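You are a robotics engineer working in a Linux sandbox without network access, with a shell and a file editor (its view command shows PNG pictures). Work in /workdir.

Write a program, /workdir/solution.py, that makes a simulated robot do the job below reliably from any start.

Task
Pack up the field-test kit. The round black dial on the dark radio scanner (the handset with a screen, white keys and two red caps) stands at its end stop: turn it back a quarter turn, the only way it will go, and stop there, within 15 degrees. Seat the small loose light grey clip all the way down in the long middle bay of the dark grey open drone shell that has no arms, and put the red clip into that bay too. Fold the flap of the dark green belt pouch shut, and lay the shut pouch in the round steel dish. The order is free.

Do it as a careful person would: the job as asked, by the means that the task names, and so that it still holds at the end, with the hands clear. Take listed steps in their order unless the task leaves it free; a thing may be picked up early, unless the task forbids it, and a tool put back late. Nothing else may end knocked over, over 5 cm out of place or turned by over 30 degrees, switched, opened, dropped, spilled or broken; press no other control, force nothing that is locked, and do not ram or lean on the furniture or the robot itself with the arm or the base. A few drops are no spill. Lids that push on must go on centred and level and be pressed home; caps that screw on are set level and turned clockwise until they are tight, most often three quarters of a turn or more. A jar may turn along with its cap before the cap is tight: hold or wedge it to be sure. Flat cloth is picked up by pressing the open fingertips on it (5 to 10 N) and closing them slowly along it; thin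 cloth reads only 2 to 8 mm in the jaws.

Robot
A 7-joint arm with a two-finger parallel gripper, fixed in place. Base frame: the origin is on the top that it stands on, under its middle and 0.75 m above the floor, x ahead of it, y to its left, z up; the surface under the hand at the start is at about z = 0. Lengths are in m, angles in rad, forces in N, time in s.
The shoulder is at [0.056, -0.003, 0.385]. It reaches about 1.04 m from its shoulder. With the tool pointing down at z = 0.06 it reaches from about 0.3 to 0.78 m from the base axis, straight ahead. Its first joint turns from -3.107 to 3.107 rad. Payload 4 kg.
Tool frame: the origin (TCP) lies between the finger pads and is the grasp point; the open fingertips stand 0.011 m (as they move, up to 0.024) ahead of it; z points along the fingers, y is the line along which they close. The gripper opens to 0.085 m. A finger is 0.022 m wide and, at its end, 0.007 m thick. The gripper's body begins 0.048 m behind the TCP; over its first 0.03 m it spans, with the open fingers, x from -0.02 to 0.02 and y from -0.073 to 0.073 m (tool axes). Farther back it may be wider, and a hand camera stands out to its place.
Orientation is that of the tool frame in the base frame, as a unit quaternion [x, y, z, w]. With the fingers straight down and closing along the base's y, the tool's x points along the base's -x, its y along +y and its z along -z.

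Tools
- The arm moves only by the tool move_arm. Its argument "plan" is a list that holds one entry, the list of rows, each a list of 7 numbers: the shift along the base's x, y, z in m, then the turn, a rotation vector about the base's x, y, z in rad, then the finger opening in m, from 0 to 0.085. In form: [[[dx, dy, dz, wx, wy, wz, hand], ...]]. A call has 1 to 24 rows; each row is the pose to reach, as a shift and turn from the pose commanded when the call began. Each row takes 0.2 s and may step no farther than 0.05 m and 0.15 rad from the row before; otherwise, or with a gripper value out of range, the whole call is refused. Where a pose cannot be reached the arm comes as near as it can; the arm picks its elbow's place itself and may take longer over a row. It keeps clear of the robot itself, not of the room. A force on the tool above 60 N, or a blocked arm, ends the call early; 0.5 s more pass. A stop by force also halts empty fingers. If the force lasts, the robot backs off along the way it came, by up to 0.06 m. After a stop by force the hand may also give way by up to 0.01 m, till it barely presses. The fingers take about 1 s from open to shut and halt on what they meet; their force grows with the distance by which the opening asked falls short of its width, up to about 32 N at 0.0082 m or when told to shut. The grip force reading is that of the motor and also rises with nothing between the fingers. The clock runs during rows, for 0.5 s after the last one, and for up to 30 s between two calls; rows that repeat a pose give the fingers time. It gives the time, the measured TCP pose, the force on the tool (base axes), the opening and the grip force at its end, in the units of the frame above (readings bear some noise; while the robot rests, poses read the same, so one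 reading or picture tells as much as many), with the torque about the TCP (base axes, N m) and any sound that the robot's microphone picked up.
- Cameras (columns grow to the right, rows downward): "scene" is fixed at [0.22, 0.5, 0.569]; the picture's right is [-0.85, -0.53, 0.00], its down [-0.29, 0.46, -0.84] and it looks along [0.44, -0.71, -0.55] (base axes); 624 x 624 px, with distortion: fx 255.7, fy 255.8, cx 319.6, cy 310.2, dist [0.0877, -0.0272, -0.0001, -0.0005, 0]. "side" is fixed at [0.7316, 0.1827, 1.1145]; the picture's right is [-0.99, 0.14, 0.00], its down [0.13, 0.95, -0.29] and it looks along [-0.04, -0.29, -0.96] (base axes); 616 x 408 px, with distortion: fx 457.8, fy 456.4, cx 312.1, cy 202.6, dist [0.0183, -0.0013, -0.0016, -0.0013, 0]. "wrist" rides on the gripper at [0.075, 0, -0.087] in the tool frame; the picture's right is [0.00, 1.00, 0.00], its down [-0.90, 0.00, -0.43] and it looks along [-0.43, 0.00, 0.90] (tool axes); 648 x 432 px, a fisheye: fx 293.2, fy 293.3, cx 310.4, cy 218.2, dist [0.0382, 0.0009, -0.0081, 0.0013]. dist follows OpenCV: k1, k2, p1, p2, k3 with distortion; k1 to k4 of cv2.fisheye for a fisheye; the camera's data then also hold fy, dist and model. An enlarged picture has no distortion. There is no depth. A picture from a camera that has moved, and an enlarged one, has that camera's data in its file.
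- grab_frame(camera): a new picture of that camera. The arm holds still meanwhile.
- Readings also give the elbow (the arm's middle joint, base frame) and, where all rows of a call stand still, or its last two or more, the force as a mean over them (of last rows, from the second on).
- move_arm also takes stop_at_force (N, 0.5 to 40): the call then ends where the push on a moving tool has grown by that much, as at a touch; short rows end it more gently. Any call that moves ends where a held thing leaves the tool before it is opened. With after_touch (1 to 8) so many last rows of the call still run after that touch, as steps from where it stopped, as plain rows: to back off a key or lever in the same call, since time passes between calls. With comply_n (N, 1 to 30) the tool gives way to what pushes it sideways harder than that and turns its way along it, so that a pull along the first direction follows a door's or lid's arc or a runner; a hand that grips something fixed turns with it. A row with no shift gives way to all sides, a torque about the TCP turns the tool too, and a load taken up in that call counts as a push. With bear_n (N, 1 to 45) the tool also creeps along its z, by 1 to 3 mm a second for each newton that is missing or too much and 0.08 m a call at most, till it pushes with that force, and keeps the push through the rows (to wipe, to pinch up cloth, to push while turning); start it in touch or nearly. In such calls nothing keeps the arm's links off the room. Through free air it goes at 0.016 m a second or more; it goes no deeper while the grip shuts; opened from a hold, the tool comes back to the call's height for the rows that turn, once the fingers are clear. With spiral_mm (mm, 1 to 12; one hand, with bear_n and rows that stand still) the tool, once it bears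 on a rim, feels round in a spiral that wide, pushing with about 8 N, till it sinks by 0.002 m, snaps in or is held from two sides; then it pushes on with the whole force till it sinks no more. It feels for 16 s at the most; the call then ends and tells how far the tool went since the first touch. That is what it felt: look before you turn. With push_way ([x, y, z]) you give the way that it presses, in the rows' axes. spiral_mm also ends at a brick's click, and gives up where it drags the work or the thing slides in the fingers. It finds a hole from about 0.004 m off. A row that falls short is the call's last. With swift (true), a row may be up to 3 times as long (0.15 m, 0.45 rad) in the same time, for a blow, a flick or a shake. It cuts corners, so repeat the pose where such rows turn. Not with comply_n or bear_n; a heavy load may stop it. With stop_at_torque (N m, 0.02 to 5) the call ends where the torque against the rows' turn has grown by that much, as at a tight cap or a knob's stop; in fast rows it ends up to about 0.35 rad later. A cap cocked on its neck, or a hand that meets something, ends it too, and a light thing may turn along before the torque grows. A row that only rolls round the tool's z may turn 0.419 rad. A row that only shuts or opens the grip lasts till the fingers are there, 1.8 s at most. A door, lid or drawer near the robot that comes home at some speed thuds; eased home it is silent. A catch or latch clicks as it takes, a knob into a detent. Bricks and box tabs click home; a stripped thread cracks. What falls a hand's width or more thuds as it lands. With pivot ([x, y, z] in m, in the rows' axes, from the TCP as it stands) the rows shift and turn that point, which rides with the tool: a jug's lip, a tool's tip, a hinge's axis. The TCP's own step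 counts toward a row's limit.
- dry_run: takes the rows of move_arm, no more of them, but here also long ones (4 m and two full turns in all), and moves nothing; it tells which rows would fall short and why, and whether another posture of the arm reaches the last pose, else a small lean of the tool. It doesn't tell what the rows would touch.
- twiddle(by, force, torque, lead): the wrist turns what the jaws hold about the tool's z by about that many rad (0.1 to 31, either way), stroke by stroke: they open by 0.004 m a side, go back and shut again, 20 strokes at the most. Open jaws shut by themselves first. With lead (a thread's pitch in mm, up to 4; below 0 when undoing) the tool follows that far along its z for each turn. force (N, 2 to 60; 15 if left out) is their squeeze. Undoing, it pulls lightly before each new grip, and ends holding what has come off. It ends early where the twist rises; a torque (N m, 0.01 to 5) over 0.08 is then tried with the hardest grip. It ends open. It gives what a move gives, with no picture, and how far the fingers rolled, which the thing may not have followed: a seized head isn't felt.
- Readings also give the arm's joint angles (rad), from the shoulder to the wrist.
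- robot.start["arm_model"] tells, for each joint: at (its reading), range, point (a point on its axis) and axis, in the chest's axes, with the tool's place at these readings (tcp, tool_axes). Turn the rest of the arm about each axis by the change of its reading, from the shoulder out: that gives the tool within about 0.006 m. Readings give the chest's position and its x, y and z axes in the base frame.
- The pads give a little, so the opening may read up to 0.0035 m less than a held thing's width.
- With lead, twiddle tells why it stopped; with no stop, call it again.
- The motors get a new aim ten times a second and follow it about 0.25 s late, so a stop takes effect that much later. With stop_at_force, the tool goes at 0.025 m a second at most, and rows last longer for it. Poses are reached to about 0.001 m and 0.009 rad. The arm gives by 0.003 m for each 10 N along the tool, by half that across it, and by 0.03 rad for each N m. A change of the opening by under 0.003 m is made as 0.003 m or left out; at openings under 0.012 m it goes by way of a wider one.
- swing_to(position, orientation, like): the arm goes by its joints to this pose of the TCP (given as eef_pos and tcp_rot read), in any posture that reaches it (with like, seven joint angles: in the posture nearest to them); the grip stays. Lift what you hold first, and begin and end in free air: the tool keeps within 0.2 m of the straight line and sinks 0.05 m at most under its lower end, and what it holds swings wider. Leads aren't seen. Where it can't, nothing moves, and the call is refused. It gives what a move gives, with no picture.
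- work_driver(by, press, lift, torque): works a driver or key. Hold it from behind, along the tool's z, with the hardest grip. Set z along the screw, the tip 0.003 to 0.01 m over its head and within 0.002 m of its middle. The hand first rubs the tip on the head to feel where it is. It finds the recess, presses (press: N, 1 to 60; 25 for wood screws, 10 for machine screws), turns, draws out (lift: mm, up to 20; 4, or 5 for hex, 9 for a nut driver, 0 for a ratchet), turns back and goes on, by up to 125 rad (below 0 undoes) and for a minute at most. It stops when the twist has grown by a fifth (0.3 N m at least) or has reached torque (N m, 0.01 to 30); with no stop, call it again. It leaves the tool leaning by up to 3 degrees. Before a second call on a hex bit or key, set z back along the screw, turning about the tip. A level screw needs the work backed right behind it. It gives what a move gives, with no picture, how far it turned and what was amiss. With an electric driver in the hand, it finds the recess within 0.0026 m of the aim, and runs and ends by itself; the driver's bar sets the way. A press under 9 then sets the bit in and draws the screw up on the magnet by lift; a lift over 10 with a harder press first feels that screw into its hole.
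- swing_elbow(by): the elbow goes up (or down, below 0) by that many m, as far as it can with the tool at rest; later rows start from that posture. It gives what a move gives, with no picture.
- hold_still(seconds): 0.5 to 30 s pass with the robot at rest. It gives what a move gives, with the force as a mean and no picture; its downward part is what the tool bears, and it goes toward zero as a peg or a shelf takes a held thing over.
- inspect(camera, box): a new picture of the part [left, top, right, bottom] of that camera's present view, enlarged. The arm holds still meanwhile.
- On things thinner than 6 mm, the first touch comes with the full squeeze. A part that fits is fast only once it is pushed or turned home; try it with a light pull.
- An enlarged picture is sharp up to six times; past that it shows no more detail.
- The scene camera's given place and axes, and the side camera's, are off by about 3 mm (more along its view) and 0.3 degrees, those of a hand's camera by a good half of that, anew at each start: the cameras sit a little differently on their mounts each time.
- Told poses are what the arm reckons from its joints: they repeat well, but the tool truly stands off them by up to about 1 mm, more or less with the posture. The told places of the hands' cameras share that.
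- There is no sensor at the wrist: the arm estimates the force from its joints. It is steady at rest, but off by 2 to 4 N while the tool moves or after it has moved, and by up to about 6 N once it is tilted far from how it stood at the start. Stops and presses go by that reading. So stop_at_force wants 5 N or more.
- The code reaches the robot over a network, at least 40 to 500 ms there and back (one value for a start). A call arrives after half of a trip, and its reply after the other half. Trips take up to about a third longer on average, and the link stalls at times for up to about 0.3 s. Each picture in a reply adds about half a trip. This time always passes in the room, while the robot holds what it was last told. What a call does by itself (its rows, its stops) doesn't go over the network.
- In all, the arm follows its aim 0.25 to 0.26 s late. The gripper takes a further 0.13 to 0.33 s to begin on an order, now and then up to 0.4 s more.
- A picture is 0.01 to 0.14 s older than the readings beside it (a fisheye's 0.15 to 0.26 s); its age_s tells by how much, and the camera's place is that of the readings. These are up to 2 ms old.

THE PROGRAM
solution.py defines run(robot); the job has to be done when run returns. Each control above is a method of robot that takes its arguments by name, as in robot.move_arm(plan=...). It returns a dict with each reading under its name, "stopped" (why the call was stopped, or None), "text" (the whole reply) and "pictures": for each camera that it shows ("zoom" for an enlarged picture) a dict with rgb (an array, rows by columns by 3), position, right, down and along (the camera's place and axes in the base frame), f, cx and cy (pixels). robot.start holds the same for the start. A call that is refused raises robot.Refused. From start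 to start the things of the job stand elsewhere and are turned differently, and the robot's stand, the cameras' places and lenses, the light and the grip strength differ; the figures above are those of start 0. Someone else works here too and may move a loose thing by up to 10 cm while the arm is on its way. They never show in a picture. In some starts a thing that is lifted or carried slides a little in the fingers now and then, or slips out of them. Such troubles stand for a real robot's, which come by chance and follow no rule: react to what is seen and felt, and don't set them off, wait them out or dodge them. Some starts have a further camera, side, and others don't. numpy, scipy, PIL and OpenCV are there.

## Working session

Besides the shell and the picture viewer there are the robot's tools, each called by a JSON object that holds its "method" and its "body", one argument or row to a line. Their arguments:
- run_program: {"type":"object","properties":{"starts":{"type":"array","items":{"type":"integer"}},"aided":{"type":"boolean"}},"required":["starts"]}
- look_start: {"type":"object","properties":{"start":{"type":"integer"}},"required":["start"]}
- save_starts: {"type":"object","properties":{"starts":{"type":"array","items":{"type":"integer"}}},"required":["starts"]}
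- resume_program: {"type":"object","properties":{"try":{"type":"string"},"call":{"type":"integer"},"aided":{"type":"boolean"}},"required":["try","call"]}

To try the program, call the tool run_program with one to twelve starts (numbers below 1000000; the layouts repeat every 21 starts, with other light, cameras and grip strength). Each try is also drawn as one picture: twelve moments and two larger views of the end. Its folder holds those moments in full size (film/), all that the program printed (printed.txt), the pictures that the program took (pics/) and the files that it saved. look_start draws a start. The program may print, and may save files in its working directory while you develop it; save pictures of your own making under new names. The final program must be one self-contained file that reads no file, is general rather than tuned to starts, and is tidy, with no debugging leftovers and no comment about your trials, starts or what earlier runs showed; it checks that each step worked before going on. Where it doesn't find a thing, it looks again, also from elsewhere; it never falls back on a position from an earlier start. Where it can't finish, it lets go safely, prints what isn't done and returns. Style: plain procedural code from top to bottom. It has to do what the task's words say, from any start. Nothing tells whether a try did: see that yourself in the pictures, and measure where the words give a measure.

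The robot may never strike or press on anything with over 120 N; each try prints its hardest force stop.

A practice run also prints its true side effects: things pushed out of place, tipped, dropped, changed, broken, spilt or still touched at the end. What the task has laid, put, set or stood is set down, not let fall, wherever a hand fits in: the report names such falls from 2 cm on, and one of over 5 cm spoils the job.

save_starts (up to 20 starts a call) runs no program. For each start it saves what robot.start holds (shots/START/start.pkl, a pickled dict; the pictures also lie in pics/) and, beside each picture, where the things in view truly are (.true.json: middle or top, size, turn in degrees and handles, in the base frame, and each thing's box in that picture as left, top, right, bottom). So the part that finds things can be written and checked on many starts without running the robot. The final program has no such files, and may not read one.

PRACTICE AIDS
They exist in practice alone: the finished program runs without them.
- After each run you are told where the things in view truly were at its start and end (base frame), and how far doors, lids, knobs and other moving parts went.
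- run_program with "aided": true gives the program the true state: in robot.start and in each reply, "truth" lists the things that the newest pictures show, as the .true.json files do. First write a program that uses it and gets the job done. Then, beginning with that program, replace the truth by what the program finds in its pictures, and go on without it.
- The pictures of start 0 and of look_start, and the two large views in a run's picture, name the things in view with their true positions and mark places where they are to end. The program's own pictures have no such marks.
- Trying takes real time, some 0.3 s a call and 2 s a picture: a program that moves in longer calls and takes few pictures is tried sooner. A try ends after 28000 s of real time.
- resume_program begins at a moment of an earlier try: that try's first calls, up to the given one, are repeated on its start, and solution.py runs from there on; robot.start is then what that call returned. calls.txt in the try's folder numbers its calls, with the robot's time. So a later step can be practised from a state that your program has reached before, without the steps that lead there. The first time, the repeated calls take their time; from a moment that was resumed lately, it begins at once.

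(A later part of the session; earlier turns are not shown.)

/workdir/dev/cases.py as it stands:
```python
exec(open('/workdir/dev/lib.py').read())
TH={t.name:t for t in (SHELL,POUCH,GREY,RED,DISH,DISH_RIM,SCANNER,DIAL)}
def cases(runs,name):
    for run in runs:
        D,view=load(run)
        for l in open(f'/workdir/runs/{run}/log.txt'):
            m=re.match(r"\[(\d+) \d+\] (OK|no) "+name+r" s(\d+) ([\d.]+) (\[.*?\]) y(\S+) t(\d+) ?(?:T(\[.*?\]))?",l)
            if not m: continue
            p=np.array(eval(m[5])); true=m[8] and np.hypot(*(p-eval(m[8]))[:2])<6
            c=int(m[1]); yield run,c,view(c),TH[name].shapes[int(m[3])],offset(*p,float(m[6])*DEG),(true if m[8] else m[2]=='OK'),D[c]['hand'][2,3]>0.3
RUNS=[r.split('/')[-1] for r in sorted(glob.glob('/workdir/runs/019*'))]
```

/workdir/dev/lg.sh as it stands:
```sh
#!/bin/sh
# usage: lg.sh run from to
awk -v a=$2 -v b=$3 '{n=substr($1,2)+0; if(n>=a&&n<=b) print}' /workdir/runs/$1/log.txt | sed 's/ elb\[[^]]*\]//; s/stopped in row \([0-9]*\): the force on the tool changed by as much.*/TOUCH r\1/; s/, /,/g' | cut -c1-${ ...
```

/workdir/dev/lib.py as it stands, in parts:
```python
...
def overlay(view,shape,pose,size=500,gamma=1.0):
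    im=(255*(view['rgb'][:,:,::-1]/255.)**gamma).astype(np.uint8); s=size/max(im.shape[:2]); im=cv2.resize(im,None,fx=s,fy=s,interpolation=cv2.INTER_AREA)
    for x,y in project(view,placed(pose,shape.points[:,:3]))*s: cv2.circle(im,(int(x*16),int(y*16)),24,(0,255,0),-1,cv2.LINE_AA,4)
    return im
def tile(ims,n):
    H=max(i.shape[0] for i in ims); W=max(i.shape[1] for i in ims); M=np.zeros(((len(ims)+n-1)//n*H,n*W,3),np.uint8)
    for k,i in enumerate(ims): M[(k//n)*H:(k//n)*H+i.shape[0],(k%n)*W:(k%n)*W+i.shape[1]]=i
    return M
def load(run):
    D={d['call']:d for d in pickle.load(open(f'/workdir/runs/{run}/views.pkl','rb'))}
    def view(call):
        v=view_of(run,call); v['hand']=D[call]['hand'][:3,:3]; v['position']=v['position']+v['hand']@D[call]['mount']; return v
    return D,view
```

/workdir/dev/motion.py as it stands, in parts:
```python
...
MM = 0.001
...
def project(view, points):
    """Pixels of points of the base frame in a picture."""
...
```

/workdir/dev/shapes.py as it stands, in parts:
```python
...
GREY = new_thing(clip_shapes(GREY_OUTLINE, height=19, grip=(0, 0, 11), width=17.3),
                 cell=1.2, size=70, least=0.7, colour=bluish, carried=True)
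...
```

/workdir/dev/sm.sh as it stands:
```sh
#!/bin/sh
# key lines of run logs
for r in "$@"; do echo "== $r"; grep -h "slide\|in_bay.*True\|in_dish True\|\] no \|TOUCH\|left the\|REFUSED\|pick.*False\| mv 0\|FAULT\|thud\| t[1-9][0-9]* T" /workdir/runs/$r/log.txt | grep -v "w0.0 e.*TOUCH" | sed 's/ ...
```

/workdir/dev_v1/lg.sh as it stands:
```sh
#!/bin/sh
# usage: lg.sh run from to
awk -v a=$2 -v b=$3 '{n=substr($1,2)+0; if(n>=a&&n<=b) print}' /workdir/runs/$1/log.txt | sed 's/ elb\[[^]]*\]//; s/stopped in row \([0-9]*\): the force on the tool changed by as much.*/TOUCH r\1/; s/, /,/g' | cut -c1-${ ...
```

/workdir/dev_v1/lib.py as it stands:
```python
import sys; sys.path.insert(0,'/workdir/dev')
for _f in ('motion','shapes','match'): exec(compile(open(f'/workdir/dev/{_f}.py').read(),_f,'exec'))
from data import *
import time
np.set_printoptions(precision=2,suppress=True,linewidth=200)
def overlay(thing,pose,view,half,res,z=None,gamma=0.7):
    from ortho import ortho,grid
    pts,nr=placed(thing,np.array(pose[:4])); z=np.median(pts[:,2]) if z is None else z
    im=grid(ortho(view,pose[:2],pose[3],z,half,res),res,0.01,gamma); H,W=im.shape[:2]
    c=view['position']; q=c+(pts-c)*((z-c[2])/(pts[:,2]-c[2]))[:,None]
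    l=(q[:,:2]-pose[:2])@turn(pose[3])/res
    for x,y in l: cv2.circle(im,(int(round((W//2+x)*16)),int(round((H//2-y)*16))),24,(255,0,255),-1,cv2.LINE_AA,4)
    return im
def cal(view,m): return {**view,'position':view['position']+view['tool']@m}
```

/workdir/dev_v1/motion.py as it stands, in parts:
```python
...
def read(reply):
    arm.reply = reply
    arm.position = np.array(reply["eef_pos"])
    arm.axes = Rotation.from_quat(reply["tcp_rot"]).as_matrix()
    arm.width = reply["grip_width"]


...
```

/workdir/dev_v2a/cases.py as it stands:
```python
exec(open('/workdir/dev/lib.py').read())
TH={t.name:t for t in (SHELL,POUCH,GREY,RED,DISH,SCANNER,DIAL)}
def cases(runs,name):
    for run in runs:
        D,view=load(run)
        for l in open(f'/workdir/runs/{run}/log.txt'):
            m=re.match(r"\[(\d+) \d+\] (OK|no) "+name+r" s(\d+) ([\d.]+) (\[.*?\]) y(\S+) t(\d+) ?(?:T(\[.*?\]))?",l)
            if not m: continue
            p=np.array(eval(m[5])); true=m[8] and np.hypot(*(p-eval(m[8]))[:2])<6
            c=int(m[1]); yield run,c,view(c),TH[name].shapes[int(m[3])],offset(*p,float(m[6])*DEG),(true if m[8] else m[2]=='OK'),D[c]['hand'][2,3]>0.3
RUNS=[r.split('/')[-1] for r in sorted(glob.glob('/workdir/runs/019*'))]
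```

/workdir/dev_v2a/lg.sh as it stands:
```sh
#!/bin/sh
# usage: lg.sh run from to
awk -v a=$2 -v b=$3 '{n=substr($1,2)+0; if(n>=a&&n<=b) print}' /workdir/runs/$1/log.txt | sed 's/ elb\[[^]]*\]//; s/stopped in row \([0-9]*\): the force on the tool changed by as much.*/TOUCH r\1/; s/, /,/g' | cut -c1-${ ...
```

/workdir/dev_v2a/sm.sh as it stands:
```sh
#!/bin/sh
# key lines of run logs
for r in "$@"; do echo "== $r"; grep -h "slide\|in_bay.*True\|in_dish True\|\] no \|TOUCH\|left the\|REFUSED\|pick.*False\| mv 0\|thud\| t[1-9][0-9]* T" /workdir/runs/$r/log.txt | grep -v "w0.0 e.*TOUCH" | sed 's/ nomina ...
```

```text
truly, at the end (base frame, m): scanner tuning dial middle [0.797, -0.235, 0.034], turned to 90.1 degrees (shut 0.0, open 180.0); grey printed clip middle [0.576, -0.086, 0.012], turned 5.0 degrees; spare shell bay top [0.597, -0.063, 0.002], turned -131.0 degrees; red printed clip middle [0.591, -0.069, 0.013], turned -152.0 degrees; pouch flap middle [0.957, 0.033, 0.041], turned to 93.0 degrees (shut 93.0, open 0.0); nylon belt pouch middle [0.925, 0.031, 0.03], turned 2.0 degrees; steel parts dish middle [0.925, 0.032, 0.021], turned -24.0 degrees; scanner sweep button middle [0.776, -0.208, 0.029], slid to -0.0 (shut 0.0, open 0.001); radio scanner middle [0.757, -0.238, 0.013], turned -136.0 degrees; felt marker middle [0.713, -0.198, 0.006], turned -34.0 degrees; dust cap middle [0.794, -0.186, 0.017], turned -136.0 degrees; dust cap middle [0.806, -0.199, 0.017], turned -136.0 degrees; aerial plug middle [0.717, -0.307, 0.01], turned -136.0 degrees; washer bag middle [0.68, -0.279, 0.001], turned 180.0 degrees; handwritten note middle [0.648, -0.217, 0.001], its own corners [[0.744, -0.155, 0.001], [0.647, -0.103, 0.0], [0.553, -0.28, 0.002],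 [0.65, -0.331, 0.001]], 100% lying open; printer spares bag middle [0.719, -0.101, 0.012], turned -64.0 degrees
truly, parts that move: scanner tuning dial turns from 0 (shut) to 180 (open) degrees: 180 at the start, 90.1 to 180 on the way, 90.1 at the end; pouch flap turns from 93 (shut) to 0 (open) degrees: -0 at the start, -0 to 93 on the way, 93 at the end; computer power button slides from 0 (shut) to 2 (open) mm: -0 at the start, -0 to -0 on the way, -0 at the end; earbud case lid turns from 0 (shut) to 110 (open) degrees: -0 at the start, -0 to -0 on the way, -0 at the end; f five key slides from 0 (shut) to 1 (open) mm: -0 at the start, -0 to -0 on the way, -0 at the end; f six key slides from 0 (shut) to 1 (open) mm: -0 at the start, -0 to -0 on the way, -0 at the end; left control key slides from 0 (shut) to 1 (open) mm: -0 at the start, -0 to -0 on the way, -0 at the end; function key slides from 0 (shut) to 1 (open) mm: -0 at the start, -0 to -0 on the way, -0 at the end
All done.

start 117: the program ran to its end; ended at 372 s after 238 calls; force stops 0; side effects: none; picture: runs/027_start117/film.png
truly, at the start (base frame, m): scanner tuning dial middle [0.847, -0.235, 0.034], turned to 180.0 degrees (shut 0.0, open 180.0); grey printed clip middle [0.539, 0.025, 0.01], turned -86.0 degrees; spare shell bay top [0.647, -0.063, 0.002], turned -131.0 degrees; red printed clip middle [0.544, 0.1, 0.011], turned -39.0 degrees; pouch flap middle [0.522, -0.218, 0.019], turned to -0.0 degrees (shut 93.0, open 0.0); nylon belt pouch middle [0.585, -0.176, 0.016], turned -146.0 degrees; steel parts dish middle [1.006, 0.06, 0.021], turned 71.0 degrees; plastic spatula middle [0.672, 0.072, 0.011], turned 1.0 degrees; vented cover middle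 [0.321, -0.019, 0.046], turned 180.0 degrees; drone frame middle [0.337, -0.015, 0.03], turned 180.0 degrees; printed socket block middle [0.665, -0.048, 0.017], turned 180.0 degrees; small screwdriver middle [0.676, -0.016, 0.005], turned 167.0 degrees; spare drone shell middle [0.64, -0.072, 0.016], turned 180.0 degrees
truly, at the end (base frame, m): scanner tuning dial middle [0.847, -0.234, 0.034], turned to 92.5 degrees (shut 0.0, open 180.0); grey printed clip middle [0.626, -0.085, 0.012], turned 4.0 degrees; spare shell bay top [0.647, -0.063, 0.002], turned -131.0 degrees; red printed clip middle [0.644, -0.068, 0.013], turned -163.0 degrees; pouch flap middle [0.976, 0.057, 0.041], turned to 93.0 degrees (shut 93.0, open 0.0); nylon belt pouch middle [1.008, 0.059, 0.03], turned -176.0 degrees; steel parts dish middle [1.006, 0.06, 0.021], turned 71.0 degrees; scanner sweep button middle [0.825, -0.208, 0.029], slid to -0.0 (shut 0.0, open 0.001); radio scanner middle [0.807, -0.239, 0.013], turned -134.0 degrees; felt marker middle [0.763, -0.197, 0.006], turned -36.0 degrees; dust cap middle [0.841, -0.186, 0.017], turned -134.0 degrees; dust cap middle [0.854, -0.198, 0.017], turned -134.0 degrees; aerial plug middle [0.769, -0.31, 0.01], turned -134.0 degrees; washer bag middle [0.73, -0.279, 0.001], turned 180.0 degrees; handwritten note middle [0.698, -0.217, 0.001], its own corners [[0.794, -0.155, 0.001], [0.697, -0.103, 0.0], [0.603, -0.279, 0.002], [0.7, -0.331, 0.001]], 100% lying open; printer spares bag middle [0.769, -0.101, 0.012], turned -64.0 degrees
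truly, parts that move: scanner tuning dial turns from 0 (shut) to 180 (open) degrees: 180 at the start, 92.4 to 180 on the way, 92.5 at the end; pouch flap turns from 93 (shut) to 0 (open) degrees: -0 at the start, -0 to 93 on the way, 93 at the end; left control key slides from 0 (shut) to 1 (open) mm: -0 at the start, -0 to -0 on the way, -0 at the end; left shift key slides from 0 (shut) to 1 (open) mm: -0 at the start, -0 to -0 on the way, -0 at the end; caps lock key slides from 0 (shut) to 1 (open) mm: -0 at the start, -0 to -0 on the way, -0 at the end; tab key slides from 0 (shut) to 1 (open) mm: -0 at the start, -0 to -0 on the way, -0 at the end; backtick key slides from 0 (shut) to 1 (open) mm: -0 at the start, -0 to -0 on the way, -0 at the end; pipe key slides from 0 (shut) to 1 (open) mm: -0 at the start, -0 to -0 on the way, -0 at the end
All done.

start 118: the program ran to its end; ended at 404 s after 270 calls; force stops 0; side effects: none; picture: runs/027_start118/film.png
truly, at the start (base frame, m): scanner tuning dial middle [0.433, -0.764, 0.034], turned to 180.0 degrees (shut 0.0, open 180.0); grey printed clip middle [0.365, -0.396, 0.01], turned 46.0 degrees; spare shell bay top [0.413, -0.502, 0.002], turned -176.0 degrees; red printed clip middle [0.322, -0.42, 0.011], turned 56.0 degrees; pouch flap middle [0.229, -0.602, 0.019], turned to 0.1 degrees (shut 93.0, open 0.0); nylon belt pouch middle [0.231, -0.525, 0.016], turned -91.0 degrees; steel parts dish middle [0.709, -0.696, 0.021], turned -165.0 degrees; plastic spatula middle [0.526, -0.424, 0.011], turned -44.0 degrees; vented cover middle [0.213, -0.24, 0.046], turned 135.0 degrees; drone frame middle [0.228, -0.249, 0.03], turned 135.0 degrees
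truly, at the end (base frame, m): scanner tuning dial middle [0.436, -0.764, 0.034], turned to 91.6 degrees (shut 0.0, open 180.0); grey printed clip middle [0.391, -0.504, 0.012], turned -40.0 degrees; spare shell bay top [0.413, -0.502, 0.002], turned -176.0 degrees; red printed clip middle [0.415, -0.5, 0.013], turned 153.0 degrees; pouch flap middle [0.733, -0.72, 0.041], turned to 93.0 degrees (shut 93.0, open 0.0); nylon belt pouch middle [0.711, -0.697, 0.03], turned -47.0 degrees; steel parts dish middle [0.709, -0.696, 0.021], turned -165.0 degrees; scanner sweep button middle [0.438, -0.731, 0.029], slid to -0.0 (shut 0.0, open 0.001); radio scanner middle [0.404, -0.74, 0.013], turned -179.0 degrees; felt marker middle [0.4, -0.679, 0.006], turned -80.0 degrees; dust cap middle [0.466, -0.726, 0.017], turned -179.0 degrees; dust cap middle [0.466, -0.744, 0.017], turned -179.0 degrees; aerial plug middle [0.327, -0.762, 0.01], turned -179.0 degrees; washer bag middle [0.319, -0.713, 0.001], turned 135.0 degrees; handwritten note middle [0.34, -0.647, 0.001], its own corners [[0.452, -0.671, 0.001], [0.42, -0.566, 0.0], [0.229, -0.624, 0.002], [0.261, -0.729, 0.001]], 100% lying open; printer spares bag middle [0.473, -0.615, 0.012], turned -109.0 degrees
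truly, parts that move: scanner tuning dial turns from 0 (shut) to 180 (open) degrees: 180 at the start, 91.5 to 180 on the way, 91.6 at the end; pouch flap turns from 93 (shut) to 0 (open) degrees: 0.1 at the start, 0.1 to 93 on the way, 93 at the end; scanner level up button slides from 0 (shut) to 1 (open) mm: -0 at the start, -0 to -0 on the way, -0 at the end; scanner hold button slides from 0 (shut) to 1 (open) mm: -0 at the start, -0 to -0 on the way, -0 at the end; scanner power button slides from 0 (shut) to 1 (open) mm: -0 at the start, -0 to -0 on the way, -0 at the end; scanner sweep button slides from 0 (shut) to 1 (open) mm: -0 at the start, -0 to -0 on the way, -0 at the end; left control key slides from 0 (shut) to 1 (open) mm: -0 at the start, -0 to -0 on the way, -0 at the end; left shift key slides from 0 (shut) to 1 (open) mm: -0 at the start, -0 to -0 on the way, -0 at the end
All done.

start 119: the program ran to its end; ended at 404 s after 239 calls; force stops 0; side effects: none; picture: runs/027_start119/film.png
truly, at the start (base frame, m): scanner tuning dial middle [0.847, -0.235, 0.034], turned to 180.0 degrees (shut 0.0, open 180.0); grey printed clip middle [0.494, -0.145, 0.01], turned 133.0 degrees; spare shell bay top [0.647, -0.063, 0.002], turned -131.0 degrees; red printed clip middle [0.547, -0.072, 0.011], turned 2.0 degrees; pouch flap middle [0.522, -0.218, 0.019], turned to -0.0 degrees (shut 93.0, open 0.0); nylon belt pouch middle [0.585, -0.176, 0.016], turned -146.0 degrees; steel parts dish middle [0.998, 0.037, 0.021], turned -66.0 degrees; desktop computer middle [0.237, -0.473, 0.341], turned -178.0 degrees; computer power button middle [0.171, -0.435, 0.147], slid to -0.0 (shut 0.0, open 0.002); monitor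 riser middle [0.237, -0.453, 0.069], turned -178.0 degrees; earbud case lid middle [0.21, -0.405, 0.066], turned to -0.0 degrees (shut 0.0, open 110.0); earbud case middle [0.188, -0.406, 0.066], turned -178.0 degrees; gift card middle [0.098, -0.419, 0.072], turned -85.0 degrees; lid middle [0.493, -0.379, 0.099], turned 155.0 degrees; pocket notebook middle [0.459, -0.399, 0.072], turned -178.0 degrees; flight controller box middle [0.109, -0.438, 0.064], turned -178.0 degrees
truly, at the end (base frame, m): scanner tuning dial middle [0.847, -0.236, 0.034], turned to 91.2 degrees (shut 0.0, open 180.0); grey printed clip middle [0.629, -0.083, 0.012], turned 4.0 degrees; spare shell bay top [0.647, -0.063, 0.002], turned -131.0 degrees; red printed clip middle [0.646, -0.063, 0.013], turned -156.0 degrees; pouch flap middle [0.971, 0.034, 0.041], turned to 93.0 degrees (shut 93.0, open 0.0); nylon belt pouch middle [1.003, 0.035, 0.03], turned -178.0 degrees; steel parts dish middle [0.998, 0.037, 0.021], turned -66.0 degrees; scanner sweep button middle [0.825, -0.21, 0.029], slid to -0.0 (shut 0.0, open 0.001); radio scanner middle [0.807, -0.239, 0.013], turned -136.0 degrees; felt marker middle [0.763, -0.197, 0.006], turned -31.0 degrees; dust cap middle [0.843, -0.188, 0.017], turned -136.0 degrees; dust cap middle [0.856, -0.201, 0.017], turned -136.0 degrees; aerial plug middle [0.765, -0.308, 0.01], turned -136.0 degrees; washer bag middle [0.73, -0.279, 0.001], turned 180.0 degrees; handwritten note middle [0.698, -0.217, 0.001], its own corners [[0.794, -0.155, 0.001], [0.697, -0.103, 0.0], [0.603, -0.28, 0.002], [0.7, -0.331, 0.001]], 100% lying open; printer spares bag middle [0.769, -0.101, 0.012], turned -64.0 degrees
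truly, parts that move: scanner tuning dial turns from 0 (shut) to 180 (open) degrees: 180 at the start, 91.2 to 180 on the way, 91.2 at the end; pouch flap turns from 93 (shut) to 0 (open) degrees: -0 at the start, -0 to 93 on the way, 93 at the end; computer power button slides from 0 (shut) to 2 (open) mm: -0 at the start, -0 to -0 on the way, -0 at the end; earbud case lid turns from 0 (shut) to 110 (open) degrees: -0 at the start, -0 to -0 on the way, -0 at the end; left control key slides from 0 (shut) to 1 (open) mm: -0 at the start, -0 to -0 on the way, -0 at the end; left shift key slides from 0 (shut) to 1 (open) mm: -0 at the start, -0 to -0 on the way, -0 at the end; caps lock key slides from 0 (shut) to 1 (open) mm: -0 at the start, -0 to -0 on the way, -0 at the end; tab key slides from 0 (shut) to 1 (open) mm: -0 at the start, -0 to -0 on the way, -0 at the end
All done.

start 120: the program ran to its end; ended at 390 s after 238 calls; force stops 0; side effects: none; picture: runs/027_start120/film.png
truly, at the start (base frame, m): scanner tuning dial middle [0.797, -0.235, 0.034], turned to 180.0 degrees (shut 0.0, open 180.0); grey printed clip middle [0.467, -0.029, 0.01], turned 136.0 degrees; spare shell bay top [0.597, -0.063, 0.002], turned -131.0 degrees; red printed clip middle [0.468, -0.118, 0.011], turned -90.0 degrees; pouch flap middle [0.597, -0.185, 0.02], turned to 0.1 degrees (shut 93.0, open 0.0); nylon belt pouch middle [0.52, -0.182, 0.017], turned -2.0 degrees; steel parts dish middle [0.918, -0.047, 0.021], turned 73.0 degrees; lid middle [0.443, -0.379, 0.099], turned 155.0 degrees; desktop computer middle [0.187, -0.473, 0.341], turned -178.0 degrees; pocket notebook middle [0.409, -0.399, 0.072], turned -178.0 degrees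; flux bottle middle [0.443, -0.379, 0.052], turned 155.0 degrees; two key middle [0.358, -0.283, 0.009], slid to -0.0 (shut 0.0, open 0.001); letter q key middle [0.366, -0.265, 0.008], slid to -0.0 (shut 0.0, open 0.001); letter w key middle [0.348, -0.266, 0.008], slid to -0.0 (shut 0.0, open 0.001); one key middle [0.376, -0.283, 0.009], slid to -0.0 (shut 0.0, open 0.001); three key middle [0.339, -0.284, 0.009], slid to -0.0 (shut 0.0, open 0.001)
truly, at the end (base frame, m): scanner tuning dial middle [0.796, -0.236, 0.034], turned to 90.7 degrees (shut 0.0, open 180.0); grey printed clip middle [0.576, -0.085, 0.012], turned 0.0 degrees; spare shell bay top [0.597, -0.063, 0.002], turned -131.0 degrees; red printed clip middle [0.594, -0.069, 0.013], turned -155.0 degrees; pouch flap middle [0.952, -0.051, 0.041], turned to 93.0 degrees (shut 93.0, open 0.0); nylon belt pouch middle [0.92, -0.049, 0.03], turned -4.0 degrees; steel parts dish middle [0.918, -0.047, 0.021], turned 73.0 degrees; scanner sweep button middle [0.775, -0.209, 0.029], slid to -0.0 (shut 0.0, open 0.001); scanner level up button middle [0.776, -0.197, 0.029], slid to -0.0 (shut 0.0, open 0.001); radio scanner middle [0.756, -0.239, 0.013], turned -136.0 degrees; felt marker middle [0.713, -0.197, 0.006], turned -19.0 degrees; dust cap middle [0.792, -0.187, 0.017], turned -136.0 degrees; dust cap middle [0.805, -0.2, 0.017], turned -136.0 degrees; aerial plug middle [0.715, -0.308, 0.01], turned -136.0 degrees; washer bag middle [0.68, -0.279, 0.001], turned 180.0 degrees; handwritten note middle [0.648, -0.217, 0.001], its own corners [[0.744, -0.155, 0.001], [0.647, -0.103, 0.0], [0.553, -0.28, 0.002], [0.65, -0.331, 0.001]], 100% lying open
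truly, parts that move: scanner tuning dial turns from 0 (shut) to 180 (open) degrees: 180 at the start, 90.5 to 180 on the way, 90.7 at the end; pouch flap turns from 93 (shut) to 0 (open) degrees: 0.1 at the start, 0.1 to 93 on the way, 93 at the end; two key slides from 0 (shut) to 1 (open) mm: -0 at the start, -0 to -0 on the way, -0 at the end; letter q key slides from 0 (shut) to 1 (open) mm: -0 at the start, -0 to -0 on the way, -0 at the end; letter w key slides from 0 (shut) to 1 (open) mm: -0 at the start, -0 to -0 on the way, -0 at the end; one key slides from 0 (shut) to 1 (open) mm: -0 at the start, -0 to -0 on the way, -0 at the end; three key slides from 0 (shut) to 1 (open) mm: -0 at the start, -0 to -0 on the way, -0 at the end; left control key slides from 0 (shut) to 1 (open) mm: -0 at the start, -0 to -0 on the way, -0 at the end
All done.

start 121: the program ran to its end; ended at 409 s after 259 calls; force stops 0; side effects: none; picture: runs/027_start121/film.png
truly, at the start (base frame, m): scanner tuning dial middle [0.847, -0.235, 0.034], turned to 180.0 degrees (shut 0.0, open 180.0); grey printed clip middle [0.495, 0.078, 0.01], turned -118.0 degrees; spare shell bay top [0.647, -0.063, 0.002], turned -131.0 degrees; red printed clip middle [0.535, -0.228, 0.011], turned 180.0 degrees; pouch flap middle [0.615, -0.173, 0.019], turned to -0.0 degrees (shut 93.0, open 0.0); nylon belt pouch middle [0.538, -0.177, 0.016], turned 3.0 degrees; steel parts dish middle [1.009, 0.068, 0.021], turned -167.0 degrees; lid middle [0.493, -0.379, 0.099], turned 155.0 degrees; pocket notebook middle [0.459, -0.399, 0.072], turned -178.0 degrees; left shift key middle [0.44, -0.228, 0.006], slid to -0.0 (shut 0.0, open 0.001); left control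 key middle [0.437, -0.21, 0.005], slid to -0.0 (shut 0.0, open 0.001); caps lock key middle [0.436, -0.246, 0.007], slid to -0.0 (shut 0.0, open 0.001); tab key middle [0.439, -0.264, 0.008], slid to -0.0 (shut 0.0, open 0.001); pipe key middle [0.419, -0.229, 0.006], slid to -0.0 (shut 0.0, open 0.001); function key middle [0.412, -0.211, 0.005], slid to -0.0 (shut 0.0, open 0.001); backtick key middle [0.445, -0.282, 0.009], slid to -0.0 (shut 0.0, open 0.001)
truly, at the end (base frame, m): scanner tuning dial middle [0.847, -0.233, 0.034], turned to 91.4 degrees (shut 0.0, open 180.0); grey printed clip middle [0.624, -0.087, 0.012], turned -8.0 degrees; spare shell bay top [0.647, -0.063, 0.002], turned -131.0 degrees; red printed clip middle [0.642, -0.064, 0.013], turned -132.0 degrees; pouch flap middle [1.043, 0.071, 0.041], turned to 93.0 degrees (shut 93.0, open 0.0); nylon belt pouch middle [1.011, 0.068, 0.03], turned 4.0 degrees; steel parts dish middle [1.009, 0.068, 0.021], turned -167.0 degrees; scanner sweep button middle [0.825, -0.207, 0.029], slid to -0.0 (shut 0.0, open 0.001); scanner level up button middle [0.826, -0.194, 0.029], slid to -0.0 (shut 0.0, open 0.001); radio scanner middle [0.807, -0.237, 0.013], turned -134.0 degrees; felt marker middle [0.763, -0.197, 0.006], turned -37.0 degrees; dust cap middle [0.842, -0.185, 0.017], turned -134.0 degrees; dust cap middle [0.855, -0.197, 0.017], turned -134.0 degrees; aerial plug middle [0.768, -0.307, 0.01], turned -134.0 degrees; washer bag middle [0.73, -0.279, 0.001], turned 180.0 degrees; handwritten note middle [0.698, -0.217, 0.001], its own corners [[0.794, -0.155, 0.001], [0.697, -0.103, 0.0], [0.602, -0.279, 0.002], [0.699, -0.331, 0.002]], 100% lying open
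truly, parts that move: scanner tuning dial turns from 0 (shut) to 180 (open) degrees: 180 at the start, 91.4 to 180 on the way, 91.4 at the end; pouch flap turns from 93 (shut) to 0 (open) degrees: -0 at the start, -0 to 93 on the way, 93 at the end; left shift key slides from 0 (shut) to 1 (open) mm: -0 at the start, -0 to -0 on the way, -0 at the end; left control key slides from 0 (shut) to 1 (open) mm: -0 at the start, -0 to -0 on the way, -0 at the end; caps lock key slides from 0 (shut) to 1 (open) mm: -0 at the start, -0 to -0 on the way, -0 at the end; tab key slides from 0 (shut) to 1 (open) mm: -0 at the start, -0 to -0 on the way, -0 at the end; pipe key slides from 0 (shut) to 1 (open) mm: -0 at the start, -0 to -0 on the way, -0 at the end; function key slides from 0 (shut) to 1 (open) mm: -0 at the start, -0 to -0 on the way, -0 at the end
All done.
```

```bash
cd /workdir && cp solution.py dev/solution_027.py; dev/sm.sh 027_start113 027_start121 027_start119 027_start111| grep -v "in_bay\|in_dish"; ls runs/027_start114; python3 - <<'EOF'
import pickle,glob,numpy as np
for f in sorted(glob.glob('/workdir/runs/0[12]*/views.pkl')):
    try: D=pickle.load(open(f,'rb'))
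    except Exception: continue
    M=[d['truth']['felt marker'] for d in D if 'felt marker' in d['truth']]
    if M and abs(M[-1]['yaw']-M[0]['yaw'])>15: print(f.split('/')[-2],{k:M[0][k] for k in M[0] if k not in('box','name')},{k:M[-1][k] for k in ('centre','yaw','tilt') if k in M[-1]})
EOF
```

```text
== 027_start113
[73 159] slide pouch [1.1] true None 
[111 210] slide grey clip [-4.1] true None 
[113 212]  mv 0 [635.6,-67.3,70.9] w17.2 e [0.2,0.5,35.7] F [0.2,0.2,0.4] r 5: TOUCH a
[116 222]  mv 0 [509.6,40.4,35.3] w17.2 e [0.8,-0.2,7.9] F [0.6,-1.1,0.8] r 18: TOUCH 
[143 256] slide grey clip [-0.9] true None 
[181 309] slide red clip [-2.1] true None 
== 027_start121
[81 153] slide grey clip [-0.5] true None 
[83 158]  mv 0 [637.5,-71.8,37.5] w17.3 e [-0.1,-0.2,2.3] F [-1.5,-0.9,2.8] r 15: TOUCH 
[119 207] slide red clip [0.2] true None 
[193 317]  mv 0 [529.7,-176.7,86.8] w29.5 e [-0.1,-0.1,-7.8] F [-3.1,2.6,0.7] r 7: the held thing left the tool; the commande
[193 317] pick pouch False grip [-6.8,0.0,32.6] y0 t50 open 58
[220 364] slide pouch [-1.0] true None 
== 027_start119
[73 160] slide pouch [-0.6] true None 
[75 166]  mv 0 [993.0,34.9,52.2] w43.2 e [3.5,-0.4,9.6] F [-0.1,1.5,-1.1] r 17: TOUCH 
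[111 219] slide grey clip [0.8] true None 
[113 225]  mv 0 [637.4,-71.9,37.4] w17.2 e [-0.3,0.5,2.2] F [-0.2,-1.0,3.2] r 15: TOUCH 
[150 282] slide red clip [2.7] true None 
== 027_start111
[73 160] slide pouch [1.2] true None 
[111 220] slide grey clip [-1.6] true None 
[149 278] slide red clip [0.2] true None 
calls.txt
film
film.png
log.txt
pics
printed.txt
solution.py
views.pkl
017_start16 {'centre': [0.764, -0.198, 0.006], 'size': [0.012, 0.011, 0.119], 'yaw': -34.0, 'tilt': 90, 'foot_top_z': [0.0, 0.013]} {'centre': [0.763, -0.197, 0.006], 'yaw': -58.0, 'tilt': 90}
017_start5 {'centre': [0.764, -0.198, 0.006], 'size': [0.012, 0.011, 0.119], 'yaw': -34.0, 'tilt': 90, 'foot_top_z': [0.0, 0.013]} {'centre': [0.763, -0.197, 0.006], 'yaw': -75.0, 'tilt': 90}
019_start11 {'centre': [0.714, -0.198, 0.006], 'size': [0.012, 0.011, 0.119], 'yaw': -34.0, 'tilt': 90, 'foot_top_z': [0.0, 0.013]} {'centre': [0.713, -0.197, 0.006], 'yaw': -52.0, 'tilt': 90}
019_start9 {'centre': [0.764, -0.198, 0.006], 'size': [0.012, 0.011, 0.119], 'yaw': -34.0, 'tilt': 90, 'foot_top_z': [0.0, 0.013]} {'centre': [0.763, -0.197, 0.006], 'yaw': -59.0, 'tilt': 90}
020_start0 {'centre': [0.764, -0.198, 0.006], 'size': [0.012, 0.011, 0.119], 'yaw': -34.0, 'tilt': 90, 'foot_top_z': [0.0, 0.013]} {'centre': [0.763, -0.197, 0.006], 'yaw': -73.0, 'tilt': 90}
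020_start13 {'centre': [0.4, -0.68, 0.006], 'size': [0.012, 0.011, 0.119], 'yaw': -79.0, 'tilt': 90, 'foot_top_z': [0.0, 0.013]} {'centre': [0.4, -0.679, 0.006], 'yaw': -131.0, 'tilt': 90}
020_start6 {'centre': [0.814, -0.197, 0.006], 'size': [0.012, 0.011, 0.119], 'yaw': -34.0, 'tilt': 90, 'foot_top_z': [0.0, 0.013]} {'centre': [0.813, -0.197, 0.006], 'yaw': -77.0, 'tilt': 90}
021_start4 {'centre': [0.764, -0.198, 0.006], 'size': [0.012, 0.011, 0.119], 'yaw': -34.0, 'tilt': 90, 'foot_top_z': [0.0, 0.013]} {'centre': [0.763, -0.197, 0.006], 'yaw': -64.0, 'tilt': 90}
022_start21 {'centre': [0.764, -0.197, 0.006], 'size': [0.012, 0.011, 0.119], 'yaw': -34.0, 'tilt': 90, 'foot_top_z': [0.0, 0.013]} {'centre': [0.763, -0.197, 0.006], 'yaw': -74.0, 'tilt': 90}
022_start23 {'centre': [0.764, -0.198, 0.006], 'size': [0.012, 0.011, 0.119], 'yaw': -34.0, 'tilt': 90, 'foot_top_z': [0.0, 0.013]} {'centre': [0.763, -0.197, 0.006], 'yaw': -60.0, 'tilt': 90}
022_start29 {'centre': [0.764, -0.197, 0.006], 'size': [0.012, 0.011, 0.119], 'yaw': -34.0, 'tilt': 90, 'foot_top_z': [0.0, 0.013]} {'centre': [0.763, -0.197, 0.006], 'yaw': -50.0, 'tilt': 90}
022_start31 {'centre': [0.764, -0.198, 0.006], 'size': [0.012, 0.011, 0.119], 'yaw': -34.0, 'tilt': 90, 'foot_top_z': [0.0, 0.013]} {'centre': [0.763, -0.197, 0.006], 'yaw': -73.0, 'tilt': 90}
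023_start23 {'centre': [0.764, -0.198, 0.006], 'size': [0.012, 0.011, 0.119], 'yaw': -34.0, 'tilt': 90, 'foot_top_z': [0.0, 0.013]} {'centre': [0.763, -0.197, 0.006], 'yaw': -58.0, 'tilt': 90}
```

```bash
cd /workdir && cat > /tmp/v.py <<'EOF'
exec(open('/workdir/dev/cases.py').read())
ims=[]
for run in ('027_start114','026_start110'):
    D,view=load(run)
    C=[c for c in cases([run],'scanner') if not c[6]]
    for c in (C[0],C[-1]):
        v=c[2]; t=np.linspace(-70,70,600)*MM
        plane=np.dstack(np.broadcast_arrays(0.775-t[:,None],-0.205-t,0.010))
        px=project(v,plane).astype(np.float32); ims.append(cv2.remap(v['rgb'][:,:,::-1].copy(),px[...,0],px[...,1],cv2.INTER_LINEAR))
cv2.imwrite('/tmp/a.png',tile(ims,2))
EOF
python3 /tmp/v.py
```

```text
(no output)
```

View /tmp/a.png

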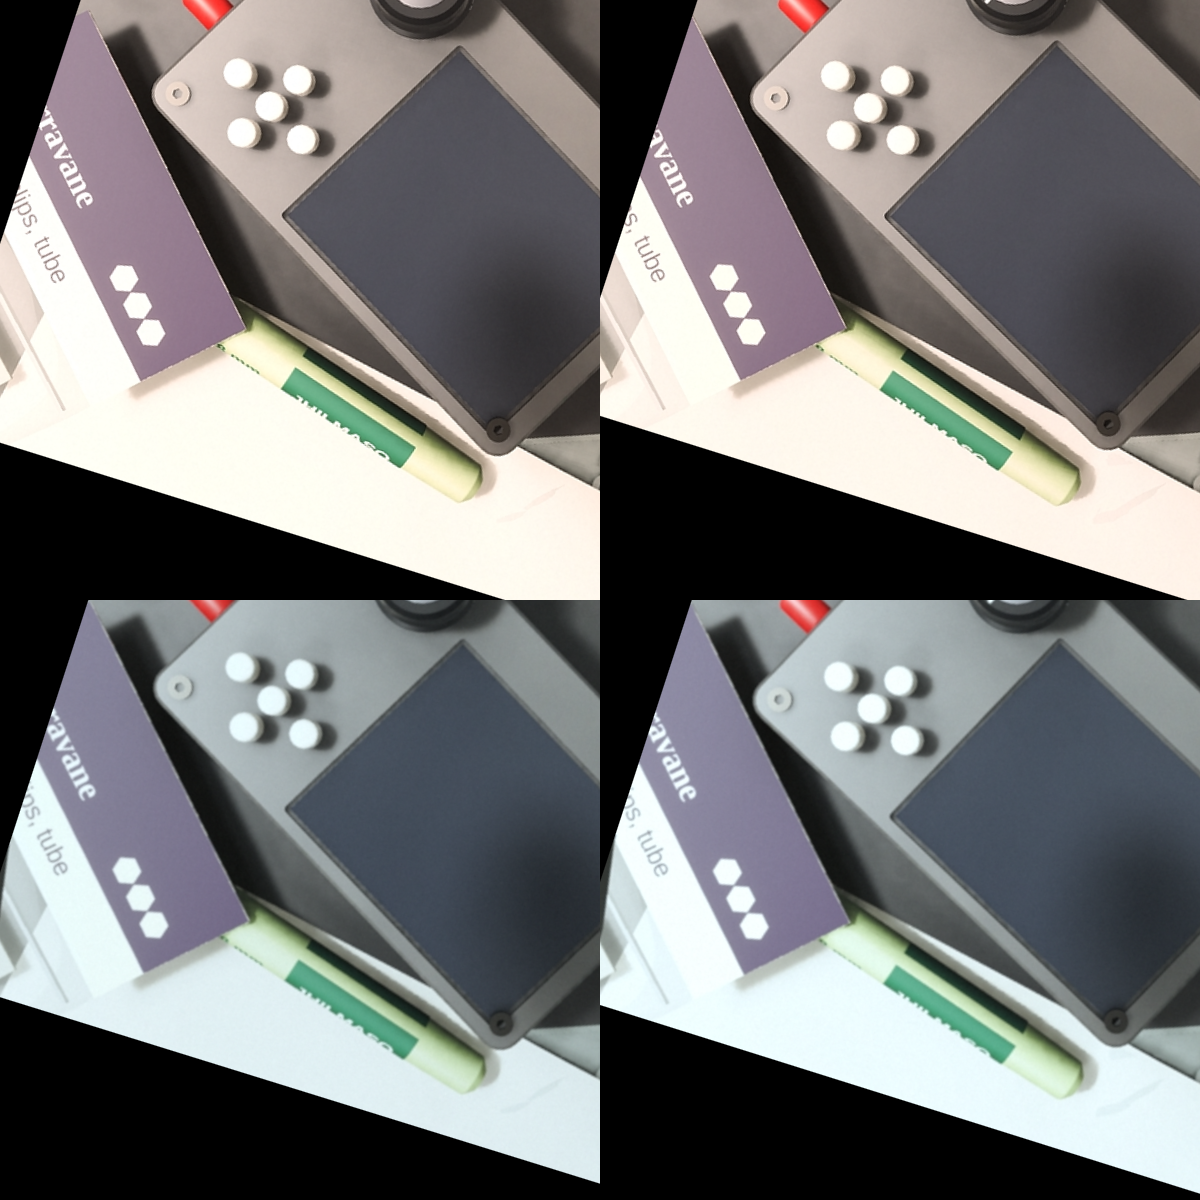

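```bash
cd /workdir && dev/lg.sh 027_start113 100 146 150 | grep -v swing; dev/lg.sh 027_start121 186 226 150 | grep -v swing; cat > /tmp/v.py <<'EOF'
exec(open('/workdir/dev/cases.py').read())
D,view=load('027_start113'); ims=[]
for c in (109,111,143):
    d=D[c]; pose=d['hand']@np.linalg.inv(d['grip']); ims.append(overlay(view(c),GREY.shapes[0],pose,600,0.6))
cv2.imwrite('/tmp/a.png',tile(ims,3))
EOF
python3 /tmp/v.py
```

```text
[101 195] OK grey clip s0 0.95 [508.8,40.6,0.0] y-173 t0  
[102 197]  fingers 26.3 26.5 0.1 [1.0,-1.3,-1.7]
[103 198]  mv 1 [509.3,40.9,63.5] J[0.1,0.9,-0.0,1.8,-0.0,0.4,0.0] w26.5 e [0.5,0.3,0.1] F [-0.1,-2.2,-0.2] 
[104 200]  mv 1 [509.2,40.9,35.7] J[0.1,0.9,-0.0,1.8,-0.0,0.4,0.0] w26.5 e [0.4,0.3,0.3] F [-0.3,-1.2,0.3] 
[105 201]  fingers 0 17.2 19.8 [-0.3,-1.2,0.4]
[106 203]  mv 1 [508.0,40.5,81.6] J[0.1,0.8,-0.0,1.9,0.0,0.5,0.0] w17.2 e [-0.8,-0.1,0.2] F [1.1,0.0,-3.5] 
[106 203] pick grey clip True grip [0.0,0.0,35.4] y-180 t0 open 26.3
[107 207]  mv 1 [637.7,-70.3,81.1] J[-0.1,1.3,-0.4,0.8,0.7,1.5,2.1] w17.2 e [-0.7,0.7,-0.4] F [0.3,-0.8,1.4] 
[109 208] OK drone shell s0 0.72 [648.4,-59.7,0.0] y-131 t0  
[111 210] slide grey clip [-4.1] true None  nominal [627.9,-82.7,50.3] y-41 t27
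[112 210]  mv 1 [635.6,-67.5,79.1] J[-0.1,1.3,-0.4,0.8,0.7,1.5,2.1] w17.2 e [0.2,0.3,0.6] F [1.7,-1.0,-2.1] 
[113 212]  mv 0 [635.6,-67.3,70.9] J[-0.1,1.3,-0.4,0.8,0.7,1.5,2.1] w17.2 e [0.2,0.5,35.7] F [0.2,0.2,0.4] r 5: TOUCH a
[114 213]  mv 1 [634.8,-68.5,81.3] J[-0.1,1.3,-0.4,0.9,0.7,1.5,2.1] w17.2 e [-0.6,-0.7,-0.2] F [1.6,-1.2,0.1] 
[115 217]  mv 1 [509.0,40.3,81.7] J[0.1,0.8,0.0,1.9,-0.0,0.5,0.1] w17.2 e [0.2,-0.3,0.3] F [-1.1,-0.5,1.8] 
[116 222]  mv 0 [509.6,40.4,35.3] J[0.1,0.9,0.0,1.8,-0.0,0.4,0.1] w17.2 e [0.8,-0.2,7.9] F [0.6,-1.1,0.8] r 18: TOUCH 
[117 223]  fingers 26.3 26.5 0.1 [2.5,-0.1,-0.2]
[118 225]  mv 1 [508.5,40.2,71.3] J[0.1,0.8,0.0,1.9,-0.0,0.4,0.1] w26.5 e [-1.1,-0.2,0.0] F [0.1,-0.8,0.7] 
[119 226]  mv 1 [508.6,40.1,150.0] J[0.1,0.7,0.0,1.8,-0.0,0.6,0.0] w26.5 e [-1.0,-0.3,0.0] F [2.5,0.1,-2.1] 
[120 228]  fingers 85 84.8 0.1 [1.9,0.0,-1.5]
[123 231] OK drone shell s0 0.99 [648.2,-60.2,0.0] y-131 t0  
[129 237] OK grey clip s0 0.96 [503.9,39.3,0.0] y-173 t0  
[129 237] in_bay grey clip False [19.4,-174.2,9.5]
[129 237] come grey clip room 4
[131 240]  mv 1 [504.0,39.6,90.6] J[0.1,0.8,-0.0,1.9,0.0,0.5,0.0] w84.8 e [0.1,0.3,0.2] F [1.4,0.6,0.7] 
[133 241] OK grey clip s0 0.95 [504.2,39.5,0.0] y-173 t0  
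[134 243]  fingers 26.3 26.7 0.0 [1.1,0.7,0.4]
[135 244]  mv 1 [503.5,39.2,63.6] J[0.1,0.9,-0.0,1.9,0.0,0.4,0.0] w26.7 e [-0.7,-0.3,0.2] F [2.9,0.3,2.9] 
[136 246]  mv 1 [504.0,39.3,36.0] J[0.1,0.9,-0.0,1.9,0.0,0.4,0.0] w26.7 e [-0.2,-0.2,0.6] F [0.3,0.0,-0.5] 
[137 247]  fingers 0 17.2 19.7 [0.2,-0.1,-0.4]
[138 248]  mv 1 [503.8,39.2,81.7] J[0.1,0.8,-0.0,1.9,0.0,0.5,0.0] w17.2 e [-0.4,-0.3,0.3] F [2.9,0.6,0.3] 
[138 248] pick grey clip True grip [0.0,0.0,35.4] y-180 t0 open 26.3
[139 253]  mv 1 [638.3,-70.3,81.6] J[-0.1,1.3,-0.4,0.8,0.7,1.5,2.1] w17.2 e [0.0,0.6,0.1] F [1.6,0.0,-0.1] 
[141 254] OK drone shell s0 0.71 [648.5,-59.8,0.0] y-131 t0  
[143 256] slide grey clip [-0.9] true None  nominal [628.4,-82.3,50.6] y-41 t27
[144 256]  mv 1 [637.7,-69.6,78.4] J[-0.1,1.3,-0.4,0.8,0.7,1.5,2.1] w17.2 e [-0.2,0.3,-0.1] F [0.3,-0.7,2.3] 
[145 260]  mv 1 [638.1,-69.3,37.7] J[-0.1,1.4,-0.4,0.8,0.7,1.4,2.1] w17.2 e [0.2,0.6,2.5] F [-0.8,1.5,3.3] 
[146 261]  fingers 20.6 20.4 0.1 [-0.7,2.2,1.8]
[186 308]  mv 1 [530.4,-176.4,87.7] J[-0.7,1.0,0.0,2.3,0.7,-1.0,0.1] w85.2 e [0.3,0.2,0.1] F [-3.3,3.5,2.0] 
[188 309] OK pouch s0 0.76 [536.6,-176.3,0.0] y3 t0  
[189 311]  fingers 58 58.1 0.1 [-3.0,3.9,0.1]
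[190 312]  mv 1 [530.4,-176.8,60.8] J[-0.7,1.1,0.0,2.3,0.6,-1.1,0.2] w58.1 e [0.6,-0.2,0.2] F [-2.7,2.9,1.8] 
[191 314]  mv 1 [529.7,-176.8,32.3] J[-0.7,1.2,0.0,2.2,0.6,-1.1,0.2] w58.1 e [-0.1,-0.2,-0.3] F [-4.7,1.9,1.7] 
[192 316]  fingers 0 42.7 20.7 [-5.1,2.0,0.6]
[193 317]  mv 0 [529.7,-176.7,86.8] J[-0.7,1.0,0.0,2.3,0.6,-1.0,0.2] w29.5 e [-0.1,-0.1,-7.8] F [-3.1,2.6,0.7] r 7: the held thing left the tool; the 
[193 317] pick pouch False grip [-6.8,0.0,32.6] y0 t50 open 58
[194 319]  mv 1 [529.4,-176.8,122.9] J[-0.7,0.9,-0.0,2.3,0.7,-1.0,0.1] w0.0 e [-0.3,-0.1,0.1] F [-2.7,2.1,1.9] 
[195 320]  mv 1 [529.1,-176.5,149.4] J[-0.7,0.8,-0.0,2.3,0.7,-0.9,0.1] w0.0 e [-0.6,0.2,-0.6] F [-3.6,0.7,0.8] 
[196 322]  fingers 85 85.2 0.0 [-3.6,0.6,0.7]
[199 328] OK dish s0 0.94 [1008.7,68.0,0.0] y4 t0  
[205 335] OK pouch s0 0.83 [542.0,-175.5,0.0] y5 t0  
[205 335] flap shut True None
[205 335] in_dish False [-466.6,-243.4,15.5]
[205 335] come pouch room 4
[207 343]  mv 1 [534.6,-176.3,87.1] J[-0.7,1.0,0.0,2.3,0.7,-1.0,0.1] w85.2 e [-0.6,-0.3,-0.5] F [-2.6,3.6,2.4] 
[209 344] OK pouch s0 0.78 [542.0,-175.9,0.0] y3 t0  
[210 346]  fingers 58 58.3 0.1 [-2.5,3.5,2.3]
[211 347]  mv 1 [534.8,-176.0,59.9] J[-0.7,1.1,0.0,2.3,0.6,-1.1,0.2] w58.3 e [-0.3,0.3,-0.7] F [-1.4,2.1,2.1] 
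[212 349]  mv 1 [534.9,-176.1,32.2] J[-0.7,1.2,0.0,2.2,0.6,-1.1,0.2] w58.3 e [-0.2,0.2,-0.4] F [-3.6,1.5,1.8] 
[213 351]  fingers 0 42.7 20.9 [-3.0,2.1,1.7]
[214 353]  mv 1 [534.9,-176.6,94.5] J[-0.7,1.0,0.0,2.3,0.7,-1.0,0.1] w42.7 e [-0.2,-0.3,-0.1] F [-2.9,1.9,1.1] 
[214 353] pick pouch True grip [-6.8,0.0,32.6] y0 t50 open 58
[216 361]  mv 1 [998.5,67.6,93.2] J[0.1,1.5,-0.0,0.5,0.1,0.3,-0.1] w42.7 e [-0.8,0.3,-1.4] F [-3.5,1.2,2.7] 
[218 362] OK dish rim s0 0.93 [1008.3,67.9,0.0] y5 t0  
[220 364] slide pouch [-1.0] true None  nominal [1005.8,67.8,62.1] y4 t0
[221 365]  mv 1 [1000.8,67.2,91.6] J[0.1,1.5,-0.0,0.5,0.1,0.3,-0.1] w42.7 e [0.4,-0.2,0.0] F [-2.6,2.0,1.1] 
[222 369]  mv 1 [1001.9,67.5,46.7] J[0.1,1.6,-0.0,0.4,0.1,0.3,-0.1] w42.7 e [1.5,0.1,4.1] F [-3.6,1.8,3.5] 
[223 370]  fingers 56 56.9 0.1 [-4.5,2.3,2.1]
[224 372]  mv 1 [1000.4,67.7,78.9] J[0.1,1.5,-0.1,0.5,0.1,0.3,-0.0] w56.9 e [0.0,0.3,0.3] F [-2.9,1.3,1.8] 
[225 374]  mv 1 [1000.2,67.5,151.2] J[0.1,1.4,-0.1,0.6,0.1,0.3,-0.0] w56.9 e [-0.2,0.1,1.2] F [-3.5,3.4,2.2] 
[226 376]  fingers 85 85.2 0.0 [-4.1,3.5,3.5]
```

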